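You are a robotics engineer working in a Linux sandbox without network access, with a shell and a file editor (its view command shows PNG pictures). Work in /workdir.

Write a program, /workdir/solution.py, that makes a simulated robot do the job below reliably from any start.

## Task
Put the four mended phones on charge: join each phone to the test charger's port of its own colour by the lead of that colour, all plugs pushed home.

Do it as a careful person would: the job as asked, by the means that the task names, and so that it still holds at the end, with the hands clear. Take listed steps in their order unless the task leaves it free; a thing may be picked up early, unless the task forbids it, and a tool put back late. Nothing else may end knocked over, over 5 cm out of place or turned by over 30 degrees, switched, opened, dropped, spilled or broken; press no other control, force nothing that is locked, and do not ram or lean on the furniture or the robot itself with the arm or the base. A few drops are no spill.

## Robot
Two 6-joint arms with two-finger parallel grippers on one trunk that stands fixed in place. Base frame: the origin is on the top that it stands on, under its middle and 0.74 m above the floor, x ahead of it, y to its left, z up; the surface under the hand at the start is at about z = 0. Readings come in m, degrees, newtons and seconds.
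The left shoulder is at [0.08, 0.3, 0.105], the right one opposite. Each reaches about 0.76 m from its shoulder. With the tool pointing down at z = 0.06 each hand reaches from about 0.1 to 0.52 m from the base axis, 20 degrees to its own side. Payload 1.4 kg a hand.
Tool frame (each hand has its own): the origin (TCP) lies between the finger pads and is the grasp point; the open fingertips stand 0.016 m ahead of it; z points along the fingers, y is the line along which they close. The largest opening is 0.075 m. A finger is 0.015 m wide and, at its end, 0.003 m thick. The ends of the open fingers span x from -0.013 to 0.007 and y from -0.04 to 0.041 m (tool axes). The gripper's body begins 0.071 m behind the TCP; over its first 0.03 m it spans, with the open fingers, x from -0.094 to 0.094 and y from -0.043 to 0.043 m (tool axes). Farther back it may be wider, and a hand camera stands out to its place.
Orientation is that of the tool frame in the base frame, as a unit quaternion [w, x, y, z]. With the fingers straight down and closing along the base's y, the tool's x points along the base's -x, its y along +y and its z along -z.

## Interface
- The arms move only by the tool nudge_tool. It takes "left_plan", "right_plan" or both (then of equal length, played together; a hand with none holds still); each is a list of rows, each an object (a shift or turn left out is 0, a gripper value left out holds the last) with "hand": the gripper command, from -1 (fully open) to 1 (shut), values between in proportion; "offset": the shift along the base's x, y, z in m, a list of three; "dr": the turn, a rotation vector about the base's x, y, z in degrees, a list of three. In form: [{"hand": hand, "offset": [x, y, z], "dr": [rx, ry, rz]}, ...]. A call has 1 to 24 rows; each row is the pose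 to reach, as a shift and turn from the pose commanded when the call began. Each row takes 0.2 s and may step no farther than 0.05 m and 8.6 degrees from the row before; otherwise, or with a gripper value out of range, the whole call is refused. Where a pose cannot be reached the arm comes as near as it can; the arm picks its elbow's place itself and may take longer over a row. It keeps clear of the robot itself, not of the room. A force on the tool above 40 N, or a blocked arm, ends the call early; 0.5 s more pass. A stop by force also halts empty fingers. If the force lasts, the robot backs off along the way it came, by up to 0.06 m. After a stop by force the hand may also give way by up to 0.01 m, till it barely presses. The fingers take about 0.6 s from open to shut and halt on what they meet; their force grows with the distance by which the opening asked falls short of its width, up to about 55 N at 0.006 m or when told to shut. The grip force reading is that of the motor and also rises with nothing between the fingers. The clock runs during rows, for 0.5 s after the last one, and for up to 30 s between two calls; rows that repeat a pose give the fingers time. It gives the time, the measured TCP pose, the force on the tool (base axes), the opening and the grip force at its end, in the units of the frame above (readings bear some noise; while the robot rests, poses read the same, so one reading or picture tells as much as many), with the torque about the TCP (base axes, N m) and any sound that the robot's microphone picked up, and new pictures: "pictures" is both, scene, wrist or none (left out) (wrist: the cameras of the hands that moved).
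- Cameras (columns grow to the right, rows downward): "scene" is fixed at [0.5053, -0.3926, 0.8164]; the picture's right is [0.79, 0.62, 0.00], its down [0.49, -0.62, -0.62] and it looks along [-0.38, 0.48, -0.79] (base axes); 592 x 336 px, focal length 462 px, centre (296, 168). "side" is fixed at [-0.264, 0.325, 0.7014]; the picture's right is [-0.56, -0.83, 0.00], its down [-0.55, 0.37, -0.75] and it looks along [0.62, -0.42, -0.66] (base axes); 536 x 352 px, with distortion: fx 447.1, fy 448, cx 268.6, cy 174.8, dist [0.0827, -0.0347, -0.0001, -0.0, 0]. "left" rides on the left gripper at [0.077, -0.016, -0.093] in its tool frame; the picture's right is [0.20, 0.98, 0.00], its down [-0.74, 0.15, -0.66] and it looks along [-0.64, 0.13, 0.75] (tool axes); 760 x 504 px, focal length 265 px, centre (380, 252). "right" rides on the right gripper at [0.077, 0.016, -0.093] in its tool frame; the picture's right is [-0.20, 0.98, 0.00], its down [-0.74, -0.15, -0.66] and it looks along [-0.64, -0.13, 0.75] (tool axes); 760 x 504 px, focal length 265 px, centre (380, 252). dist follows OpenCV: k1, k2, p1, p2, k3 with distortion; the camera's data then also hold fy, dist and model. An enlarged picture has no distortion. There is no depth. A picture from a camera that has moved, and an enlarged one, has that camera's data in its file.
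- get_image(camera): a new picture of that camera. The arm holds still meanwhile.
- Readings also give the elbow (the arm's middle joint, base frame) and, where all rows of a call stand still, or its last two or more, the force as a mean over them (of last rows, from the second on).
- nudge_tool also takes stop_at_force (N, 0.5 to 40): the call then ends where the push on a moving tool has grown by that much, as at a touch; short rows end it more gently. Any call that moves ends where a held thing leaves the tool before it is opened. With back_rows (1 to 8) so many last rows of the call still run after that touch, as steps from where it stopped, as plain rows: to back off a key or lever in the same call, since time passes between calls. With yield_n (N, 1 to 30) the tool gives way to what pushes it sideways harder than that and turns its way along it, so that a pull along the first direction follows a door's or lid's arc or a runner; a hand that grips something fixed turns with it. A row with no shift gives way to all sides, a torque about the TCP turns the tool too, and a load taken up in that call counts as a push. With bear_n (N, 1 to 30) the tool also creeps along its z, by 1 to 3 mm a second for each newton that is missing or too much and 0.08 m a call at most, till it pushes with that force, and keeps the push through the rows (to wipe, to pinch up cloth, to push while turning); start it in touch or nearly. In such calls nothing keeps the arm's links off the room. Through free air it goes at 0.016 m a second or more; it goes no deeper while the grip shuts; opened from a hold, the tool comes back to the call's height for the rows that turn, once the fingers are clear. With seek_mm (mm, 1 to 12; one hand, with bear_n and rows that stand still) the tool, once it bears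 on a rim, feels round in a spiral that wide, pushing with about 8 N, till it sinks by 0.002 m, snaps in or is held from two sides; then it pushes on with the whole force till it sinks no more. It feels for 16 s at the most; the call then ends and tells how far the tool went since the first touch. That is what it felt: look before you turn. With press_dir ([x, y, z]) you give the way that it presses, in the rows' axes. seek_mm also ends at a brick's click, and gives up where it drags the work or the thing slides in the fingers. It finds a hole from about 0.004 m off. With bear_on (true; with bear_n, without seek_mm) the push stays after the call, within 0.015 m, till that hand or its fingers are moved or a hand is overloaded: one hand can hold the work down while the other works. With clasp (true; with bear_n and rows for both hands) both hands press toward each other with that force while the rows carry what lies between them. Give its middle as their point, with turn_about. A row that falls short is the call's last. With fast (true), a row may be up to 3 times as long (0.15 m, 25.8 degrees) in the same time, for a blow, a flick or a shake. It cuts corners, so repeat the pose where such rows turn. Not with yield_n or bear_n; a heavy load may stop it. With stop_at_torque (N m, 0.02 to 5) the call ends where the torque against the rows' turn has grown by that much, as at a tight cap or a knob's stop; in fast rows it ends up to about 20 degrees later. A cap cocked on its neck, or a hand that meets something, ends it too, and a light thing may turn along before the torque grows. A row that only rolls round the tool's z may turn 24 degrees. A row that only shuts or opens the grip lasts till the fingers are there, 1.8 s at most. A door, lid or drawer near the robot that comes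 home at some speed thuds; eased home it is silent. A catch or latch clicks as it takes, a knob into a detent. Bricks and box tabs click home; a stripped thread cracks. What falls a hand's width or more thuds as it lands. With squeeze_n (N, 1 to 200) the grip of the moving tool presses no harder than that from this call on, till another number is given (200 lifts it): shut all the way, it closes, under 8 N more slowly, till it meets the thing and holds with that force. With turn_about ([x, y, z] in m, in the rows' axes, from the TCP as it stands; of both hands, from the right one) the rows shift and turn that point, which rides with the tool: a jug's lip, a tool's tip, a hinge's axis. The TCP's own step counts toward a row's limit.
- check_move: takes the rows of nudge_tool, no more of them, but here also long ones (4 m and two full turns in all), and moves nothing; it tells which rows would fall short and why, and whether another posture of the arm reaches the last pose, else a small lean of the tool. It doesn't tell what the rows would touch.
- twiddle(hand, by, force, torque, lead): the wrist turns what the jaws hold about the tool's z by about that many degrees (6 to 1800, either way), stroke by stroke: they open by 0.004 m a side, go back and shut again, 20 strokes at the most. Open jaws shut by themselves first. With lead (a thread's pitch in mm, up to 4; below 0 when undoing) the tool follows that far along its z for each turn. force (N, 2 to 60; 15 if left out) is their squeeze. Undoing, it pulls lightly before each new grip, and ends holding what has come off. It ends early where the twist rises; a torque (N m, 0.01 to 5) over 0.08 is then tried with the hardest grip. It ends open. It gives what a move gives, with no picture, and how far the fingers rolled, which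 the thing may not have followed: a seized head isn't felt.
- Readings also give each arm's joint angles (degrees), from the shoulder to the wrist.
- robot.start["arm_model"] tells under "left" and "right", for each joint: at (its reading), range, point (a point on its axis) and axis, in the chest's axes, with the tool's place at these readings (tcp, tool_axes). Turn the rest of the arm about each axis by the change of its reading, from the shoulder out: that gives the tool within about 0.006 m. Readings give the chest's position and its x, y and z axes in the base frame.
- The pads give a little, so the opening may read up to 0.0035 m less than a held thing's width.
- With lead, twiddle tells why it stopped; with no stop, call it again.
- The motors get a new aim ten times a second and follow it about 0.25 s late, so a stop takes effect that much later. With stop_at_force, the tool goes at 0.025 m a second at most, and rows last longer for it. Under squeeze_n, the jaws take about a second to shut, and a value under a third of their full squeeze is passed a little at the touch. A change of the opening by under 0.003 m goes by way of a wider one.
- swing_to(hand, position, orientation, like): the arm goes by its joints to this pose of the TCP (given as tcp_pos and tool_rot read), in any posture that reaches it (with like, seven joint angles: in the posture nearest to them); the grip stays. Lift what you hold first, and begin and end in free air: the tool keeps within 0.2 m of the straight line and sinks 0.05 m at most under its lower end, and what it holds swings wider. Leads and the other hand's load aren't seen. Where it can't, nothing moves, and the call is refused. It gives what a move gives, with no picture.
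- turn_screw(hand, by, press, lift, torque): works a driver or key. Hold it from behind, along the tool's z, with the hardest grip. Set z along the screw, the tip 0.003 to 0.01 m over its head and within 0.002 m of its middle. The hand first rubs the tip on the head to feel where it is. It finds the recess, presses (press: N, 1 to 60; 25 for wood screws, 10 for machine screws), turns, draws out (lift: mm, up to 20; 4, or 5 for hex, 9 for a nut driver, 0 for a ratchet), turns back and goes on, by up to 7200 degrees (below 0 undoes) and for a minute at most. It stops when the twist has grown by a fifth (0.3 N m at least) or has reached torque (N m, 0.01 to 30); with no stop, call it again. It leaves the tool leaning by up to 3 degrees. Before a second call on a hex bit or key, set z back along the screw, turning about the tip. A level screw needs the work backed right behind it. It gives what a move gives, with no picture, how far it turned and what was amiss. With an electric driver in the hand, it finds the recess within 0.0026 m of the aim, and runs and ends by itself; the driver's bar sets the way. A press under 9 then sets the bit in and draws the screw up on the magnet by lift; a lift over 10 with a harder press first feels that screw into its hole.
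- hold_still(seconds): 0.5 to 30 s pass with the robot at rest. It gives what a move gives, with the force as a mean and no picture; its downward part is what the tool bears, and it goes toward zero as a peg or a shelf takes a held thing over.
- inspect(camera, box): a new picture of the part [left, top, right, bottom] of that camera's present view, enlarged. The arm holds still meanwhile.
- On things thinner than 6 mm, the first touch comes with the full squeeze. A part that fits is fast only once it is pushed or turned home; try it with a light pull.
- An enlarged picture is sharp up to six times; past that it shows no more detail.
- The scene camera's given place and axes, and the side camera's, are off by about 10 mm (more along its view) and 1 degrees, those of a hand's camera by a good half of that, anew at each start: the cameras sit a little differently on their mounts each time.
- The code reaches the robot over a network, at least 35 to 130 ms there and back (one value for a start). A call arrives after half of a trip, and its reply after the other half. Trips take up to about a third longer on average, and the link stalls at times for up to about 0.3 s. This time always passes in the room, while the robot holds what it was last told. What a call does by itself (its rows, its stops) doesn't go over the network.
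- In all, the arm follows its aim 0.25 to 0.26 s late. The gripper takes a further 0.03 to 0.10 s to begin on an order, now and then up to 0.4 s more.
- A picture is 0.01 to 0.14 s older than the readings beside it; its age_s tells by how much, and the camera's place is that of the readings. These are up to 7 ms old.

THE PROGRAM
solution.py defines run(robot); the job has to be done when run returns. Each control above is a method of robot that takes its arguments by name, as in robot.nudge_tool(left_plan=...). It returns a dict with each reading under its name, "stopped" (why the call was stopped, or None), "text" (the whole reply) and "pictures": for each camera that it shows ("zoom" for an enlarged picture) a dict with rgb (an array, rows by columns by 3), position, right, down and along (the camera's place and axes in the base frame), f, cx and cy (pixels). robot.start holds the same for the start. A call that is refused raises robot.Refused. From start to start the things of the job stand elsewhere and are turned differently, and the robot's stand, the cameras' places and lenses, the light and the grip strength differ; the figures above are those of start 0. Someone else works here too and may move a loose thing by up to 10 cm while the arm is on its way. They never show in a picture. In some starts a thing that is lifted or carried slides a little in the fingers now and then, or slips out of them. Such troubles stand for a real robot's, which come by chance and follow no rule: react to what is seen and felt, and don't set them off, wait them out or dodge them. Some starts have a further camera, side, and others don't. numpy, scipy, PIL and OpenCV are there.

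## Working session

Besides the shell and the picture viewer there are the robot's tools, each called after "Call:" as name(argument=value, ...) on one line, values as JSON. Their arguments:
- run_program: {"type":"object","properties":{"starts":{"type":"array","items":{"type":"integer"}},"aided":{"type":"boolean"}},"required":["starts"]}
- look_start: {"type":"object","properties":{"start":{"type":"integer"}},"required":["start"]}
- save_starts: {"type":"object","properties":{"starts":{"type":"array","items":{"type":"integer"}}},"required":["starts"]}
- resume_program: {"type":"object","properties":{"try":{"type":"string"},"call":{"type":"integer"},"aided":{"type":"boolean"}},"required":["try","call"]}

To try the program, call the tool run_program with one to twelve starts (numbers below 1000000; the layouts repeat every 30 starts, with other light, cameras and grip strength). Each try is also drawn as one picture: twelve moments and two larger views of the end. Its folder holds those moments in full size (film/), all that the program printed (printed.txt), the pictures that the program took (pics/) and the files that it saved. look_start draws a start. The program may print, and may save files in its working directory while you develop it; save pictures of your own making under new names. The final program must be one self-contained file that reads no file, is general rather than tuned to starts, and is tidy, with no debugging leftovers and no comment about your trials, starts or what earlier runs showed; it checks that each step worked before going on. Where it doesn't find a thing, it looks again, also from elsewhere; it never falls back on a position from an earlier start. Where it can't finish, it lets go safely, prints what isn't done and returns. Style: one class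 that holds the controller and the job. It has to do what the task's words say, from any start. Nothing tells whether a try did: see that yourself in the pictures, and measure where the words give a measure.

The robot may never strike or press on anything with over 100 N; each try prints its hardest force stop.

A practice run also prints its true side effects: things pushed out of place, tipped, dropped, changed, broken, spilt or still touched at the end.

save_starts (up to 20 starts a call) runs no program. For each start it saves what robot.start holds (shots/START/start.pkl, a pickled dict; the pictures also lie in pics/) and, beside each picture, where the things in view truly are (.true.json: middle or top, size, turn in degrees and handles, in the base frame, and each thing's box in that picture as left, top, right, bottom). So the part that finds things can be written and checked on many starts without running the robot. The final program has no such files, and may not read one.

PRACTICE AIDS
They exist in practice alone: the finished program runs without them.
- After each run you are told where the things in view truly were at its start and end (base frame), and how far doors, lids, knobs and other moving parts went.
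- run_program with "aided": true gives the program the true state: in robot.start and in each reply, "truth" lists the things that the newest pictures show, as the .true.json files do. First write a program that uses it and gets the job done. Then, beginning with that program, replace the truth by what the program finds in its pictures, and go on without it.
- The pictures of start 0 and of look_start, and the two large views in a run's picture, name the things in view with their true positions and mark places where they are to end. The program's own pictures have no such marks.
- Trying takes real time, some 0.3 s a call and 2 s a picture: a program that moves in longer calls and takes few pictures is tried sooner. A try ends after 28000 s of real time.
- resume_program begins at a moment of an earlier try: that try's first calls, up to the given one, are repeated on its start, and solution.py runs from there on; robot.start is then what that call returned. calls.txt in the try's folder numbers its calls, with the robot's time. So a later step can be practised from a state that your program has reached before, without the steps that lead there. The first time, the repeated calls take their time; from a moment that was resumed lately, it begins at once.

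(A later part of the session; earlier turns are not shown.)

Call:
run_program(starts=[361,363,364,366,367,368,369,371,373,374,375,376])

```text
start 361: the program ran to its end; ended at 718 s after 359 calls; force stops 0; side effects: none; picture: runs/052_start361/film.png
truly, at the start (base frame, m): green lead middle [0.302, 0.003, 0.002]; wide green plug middle [0.393, -0.022, 0.004], turned -127.0 degrees; narrow green plug middle [0.348, -0.079, 0.004], turned -128.0 degrees; red lead middle [0.282, 0.2, 0.002]; wide red plug middle [0.375, 0.219, 0.004], turned -55.0 degrees; narrow red plug middle [0.333, 0.278, 0.004], turned -55.0 degrees; blue lead middle [0.313, -0.277, 0.002]; wide blue plug middle [0.374, -0.204, 0.004], turned -62.0 degrees; narrow blue plug middle [0.407, -0.268, 0.004], turned -62.0 degrees; yellow lead middle [0.279, 0.104, 0.002]; wide yellow plug middle [0.344, 0.038, 0.004], turned -115.0 degrees; narrow yellow plug middle [0.372, 0.099, 0.004], turned -114.0 degrees; large camera middle [0.415, -0.359, 0.016], turned -86.0 degrees; small camera middle [0.339, -0.359, 0.016], turned -90.0 degrees; green phone middle [0.509, 0.225, 0.031], turned -90.0 degrees; logic board middle [0.415, -0.415, 0.015], turned -86.0 degrees
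truly, at the end (base frame, m): green lead middle [0.359, 0.137, 0.025]; wide green plug middle [0.423, 0.028, 0.031], turned -90.0 degrees; narrow green plug middle [0.423, 0.225, 0.031], turned -90.0 degrees; red lead middle [0.339, 0.104, 0.016]; wide red plug middle [0.423, 0.064, 0.031], turned -90.0 degrees; narrow red plug middle [0.423, 0.137, 0.031], turned -90.0 degrees; blue lead middle [0.339, -0.072, 0.017]; wide blue plug middle [0.423, -0.044, 0.031], turned -90.0 degrees; narrow blue plug middle [0.423, -0.117, 0.031], turned -90.0 degrees; yellow lead middle [0.361, -0.108, 0.023]; wide yellow plug middle [0.423, -0.008, 0.031], turned -90.0 degrees; narrow yellow plug middle [0.423, -0.205, 0.031], turned -90.0 degrees; small camera middle [0.339, -0.359, 0.016], turned -90.0 degrees; large camera middle [0.415, -0.359, 0.016], turned -86.0 degrees; selfie camera middle [0.349, -0.415, 0.015], turned -85.0 degrees; camera bezel middle [0.257, -0.359, 0.015], turned -90.0 degrees
All four phones are on charge.

start 363: the program ran to its end; ended at 713 s after 349 calls; force stops 0; side effects: none; picture: runs/052_start363/film.png
truly, at the start (base frame, m): green lead middle [0.284, 0.068, 0.002]; wide green plug middle [0.385, 0.07, 0.004], turned -106.0 degrees; narrow green plug middle [0.346, 0.008, 0.004], turned -106.0 degrees; red lead middle [0.288, 0.211, 0.002]; wide red plug middle [0.378, 0.181, 0.004], turned -86.0 degrees; narrow red plug middle [0.372, 0.252, 0.004], turned -86.0 degrees; blue lead middle [0.207, -0.123, 0.002]; wide blue plug middle [0.281, -0.064, 0.004], turned -74.0 degrees; narrow blue plug middle [0.301, -0.133, 0.004], turned -74.0 degrees; yellow lead middle [0.282, 0.064, 0.006]; wide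 yellow plug middle [0.383, 0.039, 0.004], turned -87.0 degrees; narrow yellow plug middle [0.348, 0.132, 0.004], turned -70.0 degrees; large camera middle [0.415, -0.359, 0.016], turned -86.0 degrees; small camera middle [0.339, -0.359, 0.016], turned -90.0 degrees; green phone middle [0.509, 0.225, 0.031], turned -90.0 degrees; logic board middle [0.415, -0.415, 0.015], turned -86.0 degrees
truly, at the end (base frame, m): green lead middle [0.361, 0.128, 0.024]; wide green plug middle [0.423, 0.028, 0.031], turned -90.0 degrees; narrow green plug middle [0.423, 0.225, 0.031], turned -90.0 degrees; red lead middle [0.339, 0.092, 0.017]; wide red plug middle [0.423, 0.064, 0.031], turned -90.0 degrees; narrow red plug middle [0.423, 0.137, 0.031], turned -90.0 degrees; blue lead middle [0.338, -0.084, 0.016]; wide blue plug middle [0.423, -0.044, 0.031], turned -90.0 degrees; narrow blue plug middle [0.423, -0.117, 0.031], turned -90.0 degrees; yellow lead middle [0.357, -0.111, 0.026]; wide yellow plug middle [0.423, -0.008, 0.031], turned -90.0 degrees; narrow yellow plug middle [0.423, -0.205, 0.031], turned -90.0 degrees; small camera middle [0.339, -0.359, 0.016], turned -90.0 degrees; large camera middle [0.415, -0.359, 0.016], turned -86.0 degrees; selfie camera middle [0.349, -0.415, 0.015], turned -85.0 degrees; logic board middle [0.415, -0.415, 0.015], turned -86.0 degrees
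All four phones are on charge.

start 364: the program ran to its end; ended at 710 s after 364 calls; force stops 0; side effects: none; picture: runs/052_start364/film.png
truly, at the start (base frame, m): green lead middle [0.281, 0.001, 0.002]; wide green plug middle [0.375, -0.003, 0.004], turned -115.0 degrees; narrow green plug middle [0.345, -0.068, 0.004], turned -115.0 degrees; red lead middle [0.218, 0.21, 0.004]; wide red plug middle [0.289, 0.149, 0.005], turned -107.0 degrees; narrow red plug middle [0.313, 0.218, 0.004], turned -107.0 degrees; blue lead middle [0.195, -0.178, 0.002]; wide blue plug middle [0.276, -0.127, 0.004], turned -81.0 degrees; narrow blue plug middle [0.287, -0.199, 0.004], turned -81.0 degrees; yellow lead middle [0.278, 0.145, 0.002]; wide yellow plug middle [0.346, 0.079, 0.004], turned -111.0 degrees; narrow yellow plug middle [0.372, 0.146, 0.004], turned -111.0 degrees; large camera middle [0.415, -0.359, 0.016], turned -86.0 degrees; small camera middle [0.339, -0.359, 0.016], turned -90.0 degrees; green phone middle [0.509, 0.225, 0.031], turned -90.0 degrees; logic board middle [0.415, -0.415, 0.015], turned -86.0 degrees
truly, at the end (base frame, m): green lead middle [0.36, 0.138, 0.024]; wide green plug middle [0.423, 0.028, 0.031], turned -90.0 degrees; narrow green plug middle [0.423, 0.225, 0.031], turned -90.0 degrees; red lead middle [0.339, 0.103, 0.016]; wide red plug middle [0.423, 0.064, 0.031], turned -90.0 degrees; narrow red plug middle [0.423, 0.137, 0.031], turned -90.0 degrees; blue lead middle [0.339, -0.072, 0.017]; wide blue plug middle [0.423, -0.044, 0.031], turned -90.0 degrees; narrow blue plug middle [0.423, -0.117, 0.031], turned -90.0 degrees; yellow lead middle [0.361, -0.108, 0.023]; wide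 yellow plug middle [0.423, -0.008, 0.031], turned -90.0 degrees; narrow yellow plug middle [0.423, -0.205, 0.031], turned -90.0 degrees; large camera middle [0.415, -0.359, 0.016], turned -86.0 degrees; small camera middle [0.339, -0.359, 0.016], turned -90.0 degrees; logic board middle [0.415, -0.415, 0.015], turned -86.0 degrees; selfie camera middle [0.349, -0.415, 0.015], turned -85.0 degrees
All four phones are on charge.

start 366: the program ran to its end; ended at 530 s after 267 calls; force stops 0; side effects: none; picture: runs/052_start366/film.png
truly, at the start (base frame, m): green lead middle [0.252, 0.029, 0.002]; wide green plug middle [0.337, 0.079, 0.004], turned -90.0 degrees; narrow green plug middle [0.337, 0.007, 0.004], turned -90.0 degrees; red lead middle [0.179, 0.084, 0.002]; wide red plug middle [0.273, 0.077, 0.004], turned -72.0 degrees; narrow red plug middle [0.25, 0.145, 0.004], turned -72.0 degrees; blue lead middle [0.317, -0.245, 0.002]; wide blue plug middle [0.375, -0.171, 0.004], turned -61.0 degrees; narrow blue plug middle [0.41, -0.234, 0.004], turned -61.0 degrees; yellow lead middle [0.329, 0.141, 0.002]; wide yellow plug middle [0.414, 0.1, 0.004], turned -94.0 degrees; narrow yellow plug middle [0.419, 0.171, 0.004], turned -94.0 degrees; large camera middle [0.415, -0.359, 0.016], turned -86.0 degrees; small camera middle [0.339, -0.359, 0.016], turned -90.0 degrees; green phone middle [0.509, 0.225, 0.031], turned -90.0 degrees; logic board middle [0.415, -0.415, 0.015], turned -86.0 degrees
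truly, at the end (base frame, m): green lead middle [0.362, 0.127, 0.024]; wide green plug middle [0.423, 0.028, 0.031], turned -90.0 degrees; narrow green plug middle [0.423, 0.225, 0.031], turned -90.0 degrees; red lead middle [0.337, 0.1, 0.023]; wide red plug middle [0.423, 0.064, 0.031], turned -90.0 degrees; narrow red plug middle [0.423, 0.137, 0.031], turned -90.0 degrees; blue lead middle [0.338, -0.082, 0.016]; wide blue plug middle [0.423, -0.044, 0.031], turned -90.0 degrees; narrow blue plug middle [0.423, -0.117, 0.031], turned -90.0 degrees; yellow lead middle [0.366, -0.12, 0.023]; wide yellow plug middle [0.423, -0.008, 0.031], turned -90.0 degrees; narrow yellow plug middle [0.423, -0.205, 0.031], turned -90.0 degrees; large camera middle [0.415, -0.359, 0.016], turned -86.0 degrees; small camera middle [0.339, -0.359, 0.016], turned -90.0 degrees; selfie camera middle [0.349, -0.415, 0.015], turned -85.0 degrees; logic board middle [0.415, -0.415, 0.015], turned -86.0 degrees
All four phones are on charge.

start 367: the program ran to its end; ended at 685 s after 331 calls; force stops 0; side effects: none; picture: runs/052_start367/film.png
truly, at the start (base frame, m): green lead middle [0.268, -0.034, 0.002]; wide green plug middle [0.357, -0.005, 0.004], turned -94.0 degrees; narrow green plug middle [0.351, -0.077, 0.004], turned -94.0 degrees; red lead middle [0.223, 0.231, 0.002]; wide red plug middle [0.298, 0.174, 0.004], turned -104.0 degrees; narrow red plug middle [0.315, 0.244, 0.004], turned -104.0 degrees; blue lead middle [0.247, -0.126, 0.002]; wide blue plug middle [0.341, -0.138, 0.004], turned -120.0 degrees; narrow blue plug middle [0.305, -0.2, 0.004], turned -120.0 degrees; yellow lead middle [0.296, 0.122, 0.002]; wide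 yellow plug middle [0.383, 0.122, 0.004], turned -77.0 degrees; narrow yellow plug middle [0.366, 0.192, 0.004], turned -77.0 degrees; large camera middle [0.415, -0.359, 0.016], turned -86.0 degrees; small camera middle [0.339, -0.359, 0.016], turned -90.0 degrees; green phone middle [0.509, 0.225, 0.031], turned -90.0 degrees; logic board middle [0.415, -0.415, 0.015], turned -86.0 degrees
truly, at the end (base frame, m): green lead middle [0.362, 0.139, 0.023]; wide green plug middle [0.423, 0.028, 0.031], turned -90.0 degrees; narrow green plug middle [0.423, 0.225, 0.031], turned -90.0 degrees; red lead middle [0.339, 0.103, 0.016]; wide red plug middle [0.423, 0.064, 0.031], turned -90.0 degrees; narrow red plug middle [0.423, 0.137, 0.031], turned -90.0 degrees; blue lead middle [0.338, -0.081, 0.018]; wide blue plug middle [0.423, -0.044, 0.031], turned -90.0 degrees; narrow blue plug middle [0.423, -0.117, 0.031], turned -90.0 degrees; yellow lead middle [0.377, -0.122, 0.015]; wide yellow plug middle [0.423, -0.008, 0.031], turned -90.0 degrees; narrow yellow plug middle [0.423, -0.205, 0.031], turned -90.0 degrees; small camera middle [0.339, -0.359, 0.016], turned -90.0 degrees; large camera middle [0.415, -0.359, 0.016], turned -86.0 degrees; selfie camera middle [0.349, -0.415, 0.015], turned -85.0 degrees; camera bezel middle [0.257, -0.359, 0.015], turned -90.0 degrees
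All four phones are on charge.

start 368: the program ran to its end; ended at 679 s after 331 calls; force stops 0; side effects: none; picture: runs/052_start368/film.png
truly, at the start (base frame, m): green lead middle [0.28, -0.05, 0.002]; wide green plug middle [0.371, -0.028, 0.004], turned -99.0 degrees; narrow green plug middle [0.36, -0.099, 0.004], turned -99.0 degrees; red lead middle [0.225, 0.254, 0.002]; wide red plug middle [0.288, 0.184, 0.004], turned -115.0 degrees; narrow red plug middle [0.318, 0.249, 0.004], turned -115.0 degrees; blue lead middle [0.188, -0.17, 0.002]; wide blue plug middle [0.265, -0.115, 0.004], turned -77.0 degrees; narrow blue plug middle [0.281, -0.185, 0.004], turned -77.0 degrees; yellow lead middle [0.298, 0.036, 0.002]; wide yellow plug middle [0.39, 0.016, 0.004], turned -80.0 degrees; narrow yellow plug middle [0.377, 0.086, 0.004], turned -80.0 degrees; large camera middle [0.415, -0.359, 0.016], turned -86.0 degrees; small camera middle [0.339, -0.359, 0.016], turned -90.0 degrees; green phone middle [0.509, 0.225, 0.031], turned -90.0 degrees; logic board middle [0.415, -0.415, 0.015], turned -86.0 degrees
truly, at the end (base frame, m): green lead middle [0.396, 0.141, 0.026]; wide green plug middle [0.423, 0.028, 0.031], turned -90.0 degrees; narrow green plug middle [0.423, 0.225, 0.031], turned -90.0 degrees; red lead middle [0.338, 0.101, 0.017]; wide red plug middle [0.423, 0.064, 0.031], turned -90.0 degrees; narrow red plug middle [0.423, 0.137, 0.031], turned -90.0 degrees; blue lead middle [0.339, -0.072, 0.017]; wide blue plug middle [0.423, -0.044, 0.031], turned -90.0 degrees; narrow blue plug middle [0.423, -0.117, 0.031], turned -90.0 degrees; yellow lead middle [0.361, -0.108, 0.023]; wide yellow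 plug middle [0.423, -0.008, 0.031], turned -90.0 degrees; narrow yellow plug middle [0.423, -0.205, 0.031], turned -90.0 degrees; small camera middle [0.339, -0.359, 0.016], turned -90.0 degrees; large camera middle [0.415, -0.359, 0.016], turned -86.0 degrees; selfie camera middle [0.349, -0.415, 0.015], turned -85.0 degrees; logic board middle [0.415, -0.415, 0.015], turned -86.0 degrees
All four phones are on charge.

start 369: the program ran to its end; ended at 641 s after 326 calls; force stops 0; side effects: none; picture: runs/052_start369/film.png
truly, at the start (base frame, m): green lead middle [0.241, -0.023, 0.002]; wide green plug middle [0.334, -0.03, 0.004], turned -117.0 degrees; narrow green plug middle [0.302, -0.094, 0.004], turned -117.0 degrees; red lead middle [0.258, 0.261, 0.002]; wide red plug middle [0.321, 0.191, 0.004], turned -115.0 degrees; narrow red plug middle [0.351, 0.256, 0.004], turned -115.0 degrees; blue lead middle [0.321, -0.113, 0.002]; wide blue plug middle [0.402, -0.055, 0.004], turned -110.0 degrees; narrow blue plug middle [0.378, -0.122, 0.004], turned -110.0 degrees; yellow lead middle [0.303, 0.144, 0.002]; wide yellow plug middle [0.376, 0.085, 0.004], turned -106.0 degrees; narrow yellow plug middle [0.396, 0.154, 0.004], turned -106.0 degrees; large camera middle [0.415, -0.359, 0.016], turned -86.0 degrees; small camera middle [0.339, -0.359, 0.016], turned -90.0 degrees; green phone middle [0.509, 0.225, 0.031], turned -90.0 degrees; logic board middle [0.415, -0.415, 0.015], turned -86.0 degrees
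truly, at the end (base frame, m): green lead middle [0.361, 0.135, 0.021]; wide green plug middle [0.423, 0.028, 0.031], turned -90.0 degrees; narrow green plug middle [0.423, 0.225, 0.031], turned -90.0 degrees; red lead middle [0.338, 0.102, 0.021]; wide red plug middle [0.423, 0.064, 0.031], turned -90.0 degrees; narrow red plug middle [0.423, 0.137, 0.031], turned -90.0 degrees; blue lead middle [0.365, -0.126, 0.024]; wide blue plug middle [0.423, -0.044, 0.031], turned -90.0 degrees; narrow blue plug middle [0.423, -0.117, 0.031], turned -90.0 degrees; yellow lead middle [0.366, -0.121, 0.019]; wide yellow plug middle [0.423, -0.008, 0.031], turned -90.0 degrees; narrow yellow plug middle [0.423, -0.205, 0.031], turned -90.0 degrees; small camera middle [0.339, -0.359, 0.016], turned -90.0 degrees; large camera middle [0.415, -0.359, 0.016], turned -86.0 degrees; selfie camera middle [0.349, -0.415, 0.015], turned -85.0 degrees; camera bezel middle [0.257, -0.359, 0.015], turned -90.0 degrees
All four phones are on charge.

start 371: the program ran to its end; ended at 632 s after 318 calls; force stops 0; side effects: none; picture: runs/052_start371/film.png
truly, at the start (base frame, m): green lead middle [0.286, -0.079, 0.002]; wide green plug middle [0.348, -0.008, 0.004], turned -64.0 degrees; narrow green plug middle [0.38, -0.073, 0.004], turned -64.0 degrees; red lead middle [0.282, 0.207, 0.002]; wide red plug middle [0.376, 0.215, 0.004], turned -62.0 degrees; narrow red plug middle [0.343, 0.278, 0.004], turned -62.0 degrees; blue lead middle [0.307, -0.265, 0.002]; wide blue plug middle [0.374, -0.198, 0.004], turned -67.0 degrees; narrow blue plug middle [0.401, -0.264, 0.004], turned -67.0 degrees; yellow lead middle [0.263, 0.076, 0.002];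 wide yellow plug middle [0.356, 0.056, 0.004], turned -80.0 degrees; narrow yellow plug middle [0.343, 0.127, 0.004], turned -80.0 degrees; large camera middle [0.415, -0.359, 0.016], turned -86.0 degrees; small camera middle [0.339, -0.359, 0.016], turned -90.0 degrees; green phone middle [0.509, 0.225, 0.031], turned -90.0 degrees; logic board middle [0.415, -0.415, 0.015], turned -86.0 degrees
truly, at the end (base frame, m): green lead middle [0.358, 0.13, 0.026]; wide green plug middle [0.423, 0.028, 0.031], turned -90.0 degrees; narrow green plug middle [0.423, 0.225, 0.031], turned -90.0 degrees; red lead middle [0.339, 0.103, 0.016]; wide red plug middle [0.423, 0.064, 0.031], turned -90.0 degrees; narrow red plug middle [0.423, 0.137, 0.031], turned -90.0 degrees; blue lead middle [0.339, -0.072, 0.017]; wide blue plug middle [0.423, -0.044, 0.031], turned -90.0 degrees; narrow blue plug middle [0.423, -0.117, 0.031], turned -90.0 degrees; yellow lead middle [0.361, -0.108, 0.023]; wide yellow plug middle [0.423, -0.008, 0.031], turned -90.0 degrees; narrow yellow plug middle [0.423, -0.205, 0.031], turned -90.0 degrees; large camera middle [0.415, -0.359, 0.016], turned -86.0 degrees; small camera middle [0.339, -0.359, 0.016], turned -90.0 degrees; selfie camera middle [0.349, -0.415, 0.015], turned -85.0 degrees; logic board middle [0.415, -0.415, 0.015], turned -86.0 degrees
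All four phones are on charge.

start 373: the program ran to its end; ended at 772 s after 386 calls; force stops 0; side effects: none; picture: runs/052_start373/film.png
truly, at the start (base frame, m): green lead middle [0.258, -0.023, 0.002]; wide green plug middle [0.351, -0.012, 0.004], turned -106.0 degrees; narrow green plug middle [0.331, -0.081, 0.004], turned -106.0 degrees; red lead middle [0.152, 0.155, 0.002]; wide red plug middle [0.246, 0.16, 0.004], turned -64.0 degrees; narrow red plug middle [0.214, 0.224, 0.004], turned -64.0 degrees; blue lead middle [0.182, -0.185, 0.002]; wide blue plug middle [0.257, -0.127, 0.004], turned -75.0 degrees; narrow blue plug middle [0.276, -0.197, 0.004], turned -75.0 degrees; yellow lead middle [0.271, 0.123, 0.002]; wide yellow plug middle [0.359, 0.101, 0.004], turned -86.0 degrees; narrow yellow plug middle [0.355, 0.173, 0.004], turned -86.0 degrees; green phone middle [0.459, 0.225, 0.031], turned -90.0 degrees; large camera middle [0.365, -0.359, 0.016], turned -86.0 degrees; yellow phone middle [0.459, -0.205, 0.031], turned -90.0 degrees; small camera middle [0.289, -0.359, 0.016], turned -90.0 degrees
truly, at the end (base frame, m): green lead middle [0.31, 0.128, 0.024]; wide green plug middle [0.373, 0.028, 0.031], turned -90.0 degrees; narrow green plug middle [0.373, 0.225, 0.031], turned -90.0 degrees; red lead middle [0.289, 0.091, 0.017]; wide red plug middle [0.373, 0.064, 0.031], turned -90.0 degrees; narrow red plug middle [0.373, 0.137, 0.031], turned -90.0 degrees; blue lead middle [0.288, -0.081, 0.019]; wide blue plug middle [0.373, -0.044, 0.031], turned -90.0 degrees; narrow blue plug middle [0.373, -0.117, 0.031], turned -90.0 degrees; yellow lead middle [0.323, -0.123, 0.016]; wide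 yellow plug middle [0.373, -0.008, 0.031], turned -90.0 degrees; narrow yellow plug middle [0.373, -0.205, 0.031], turned -90.0 degrees; large camera middle [0.365, -0.359, 0.016], turned -86.0 degrees; small camera middle [0.289, -0.359, 0.016], turned -90.0 degrees; yellow phone middle [0.459, -0.205, 0.031], turned -90.0 degrees; logic board middle [0.365, -0.415, 0.015], turned -86.0 degrees
All four phones are on charge.

start 374: the program ran to its end; ended at 618 s after 313 calls; force stops 0; side effects: none; picture: runs/052_start374/film.png
truly, at the start (base frame, m): green lead middle [0.201, 0.03, 0.002]; wide green plug middle [0.292, 0.054, 0.004], turned -98.0 degrees; narrow green plug middle [0.282, -0.017, 0.004], turned -98.0 degrees; red lead middle [0.182, 0.21, 0.002]; wide red plug middle [0.271, 0.215, 0.004], turned -64.0 degrees; narrow red plug middle [0.255, 0.265, 0.004], turned -72.0 degrees; blue lead middle [0.162, -0.15, 0.002]; wide blue plug middle [0.239, -0.095, 0.004], turned -77.0 degrees; narrow blue plug middle [0.255, -0.165, 0.004], turned -77.0 degrees; yellow lead middle [0.231, 0.125, 0.002]; wide yellow plug middle [0.318, 0.089, 0.004], turned -90.0 degrees; narrow yellow plug middle [0.318, 0.161, 0.004], turned -90.0 degrees; green phone middle [0.459, 0.275, 0.031], turned -90.0 degrees; large camera middle [0.365, -0.309, 0.016], turned -86.0 degrees; logic board middle [0.365, -0.365, 0.015], turned -86.0 degrees; red phone middle [0.459, 0.187, 0.031], turned -90.0 degrees
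truly, at the end (base frame, m): green lead middle [0.307, 0.181, 0.026]; wide green plug middle [0.373, 0.078, 0.031], turned -90.0 degrees; narrow green plug middle [0.373, 0.275, 0.031], turned -90.0 degrees; red lead middle [0.289, 0.153, 0.016]; wide red plug middle [0.373, 0.114, 0.031], turned -90.0 degrees; narrow red plug middle [0.373, 0.187, 0.031], turned -90.0 degrees; blue lead middle [0.287, -0.029, 0.019]; wide blue plug middle [0.373, 0.006, 0.031], turned -90.0 degrees; narrow blue plug middle [0.373, -0.067, 0.031], turned -90.0 degrees; yellow lead middle [0.312, -0.058, 0.023]; wide yellow plug middle [0.373, 0.042, 0.031], turned -90.0 degrees; narrow yellow plug middle [0.373, -0.155, 0.031], turned -90.0 degrees; large camera middle [0.365, -0.309, 0.016], turned -86.0 degrees; logic board middle [0.365, -0.365, 0.015], turned -86.0 degrees; green phone middle [0.459, 0.275, 0.031], turned -90.0 degrees; selfie camera middle [0.299, -0.365, 0.015], turned -85.0 degrees
All four phones are on charge.

start 375: the program ran to its end; ended at 653 s after 325 calls; force stops 0; side effects: none; picture: runs/052_start375/film.png
truly, at the start (base frame, m): green lead middle [0.284, -0.011, 0.002]; wide green plug middle [0.368, 0.03, 0.004], turned -87.0 degrees; narrow green plug middle [0.372, -0.042, 0.004], turned -87.0 degrees; red lead middle [0.291, 0.251, 0.002]; wide red plug middle [0.372, 0.205, 0.004], turned -99.0 degrees; narrow red plug middle [0.381, 0.273, 0.004], turned -97.0 degrees; blue lead middle [0.284, -0.113, 0.002]; wide blue plug middle [0.377, -0.096, 0.004], turned -103.0 degrees; narrow blue plug middle [0.361, -0.167, 0.004], turned -103.0 degrees; yellow lead middle [0.321, 0.165, 0.002]; wide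 yellow plug middle [0.382, 0.094, 0.004], turned -117.0 degrees; narrow yellow plug middle [0.415, 0.158, 0.004], turned -117.0 degrees; large camera middle [0.415, -0.309, 0.016], turned -86.0 degrees; small camera middle [0.339, -0.309, 0.016], turned -90.0 degrees; logic board middle [0.415, -0.365, 0.015], turned -86.0 degrees; selfie camera middle [0.349, -0.365, 0.015], turned -85.0 degrees
truly, at the end (base frame, m): green lead middle [0.356, 0.181, 0.025]; wide green plug middle [0.423, 0.078, 0.031], turned -90.0 degrees; narrow green plug middle [0.423, 0.275, 0.031], turned -90.0 degrees; red lead middle [0.339, 0.154, 0.016]; wide red plug middle [0.423, 0.114, 0.031], turned -90.0 degrees; narrow red plug middle [0.423, 0.187, 0.031], turned -90.0 degrees; blue lead middle [0.338, -0.031, 0.018]; wide blue plug middle [0.423, 0.006, 0.031], turned -90.0 degrees; narrow blue plug middle [0.423, -0.067, 0.031], turned -90.0 degrees; yellow lead middle [0.361, -0.063, 0.023]; wide yellow plug middle [0.423, 0.042, 0.031], turned -90.0 degrees; narrow yellow plug middle [0.423, -0.155, 0.031], turned -90.0 degrees; large camera middle [0.415, -0.309, 0.016], turned -86.0 degrees; small camera middle [0.339, -0.309, 0.016], turned -90.0 degrees; selfie camera middle [0.349, -0.365, 0.015], turned -85.0 degrees; logic board middle [0.415, -0.365, 0.015], turned -86.0 degrees
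All four phones are on charge.

start 376: the program ran to its end; ended at 644 s after 313 calls; force stops 0; side effects: none; picture: runs/052_start376/film.png
truly, at the start (base frame, m): green lead middle [0.292, -0.075, 0.002]; wide green plug middle [0.352, -0.003, 0.004], turned -62.0 degrees; narrow green plug middle [0.386, -0.067, 0.004], turned -62.0 degrees; red lead middle [0.232, 0.232, 0.002]; wide red plug middle [0.319, 0.196, 0.004], turned -90.0 degrees; narrow red plug middle [0.319, 0.268, 0.004], turned -90.0 degrees; blue lead middle [0.193, -0.144, 0.002]; wide blue plug middle [0.287, -0.136, 0.004], turned -108.0 degrees; narrow blue plug middle [0.265, -0.204, 0.004], turned -108.0 degrees; yellow lead middle [0.305, 0.156, 0.002]; wide yellow plug middle [0.386, 0.117, 0.004], turned -99.0 degrees; narrow yellow plug middle [0.397, 0.188, 0.004], turned -99.0 degrees; large camera middle [0.415, -0.359, 0.016], turned -86.0 degrees; small camera middle [0.339, -0.359, 0.016], turned -90.0 degrees; green phone middle [0.509, 0.225, 0.031], turned -90.0 degrees; logic board middle [0.415, -0.415, 0.015], turned -86.0 degrees
truly, at the end (base frame, m): green lead middle [0.357, 0.131, 0.025]; wide green plug middle [0.423, 0.028, 0.031], turned -90.0 degrees; narrow green plug middle [0.423, 0.225, 0.031], turned -90.0 degrees; red lead middle [0.339, 0.103, 0.016]; wide red plug middle [0.423, 0.064, 0.031], turned -90.0 degrees; narrow red plug middle [0.423, 0.137, 0.031], turned -90.0 degrees; blue lead middle [0.339, -0.072, 0.017]; wide blue plug middle [0.423, -0.044, 0.031], turned -90.0 degrees; narrow blue plug middle [0.423, -0.117, 0.031], turned -90.0 degrees; yellow lead middle [0.361, -0.112, 0.023]; wide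 yellow plug middle [0.423, -0.008, 0.031], turned -90.0 degrees; narrow yellow plug middle [0.423, -0.205, 0.031], turned -90.0 degrees; small camera middle [0.339, -0.359, 0.016], turned -90.0 degrees; large camera middle [0.415, -0.359, 0.016], turned -86.0 degrees; selfie camera middle [0.349, -0.415, 0.015], turned -85.0 degrees; camera bezel middle [0.257, -0.359, 0.015], turned -90.0 degrees
All four phones are on charge.
```

```bash
cd /workdir && cmp solution.py scratch/final_c.py && echo same; wc -l solution.py; ls runs | tail -14
```

```text
same
1879 solution.py
050_start317
051_start317
052_start361
052_start363
052_start364
052_start366
052_start367
052_start368
052_start369
052_start371
052_start373
052_start374
052_start375
052_start376
```

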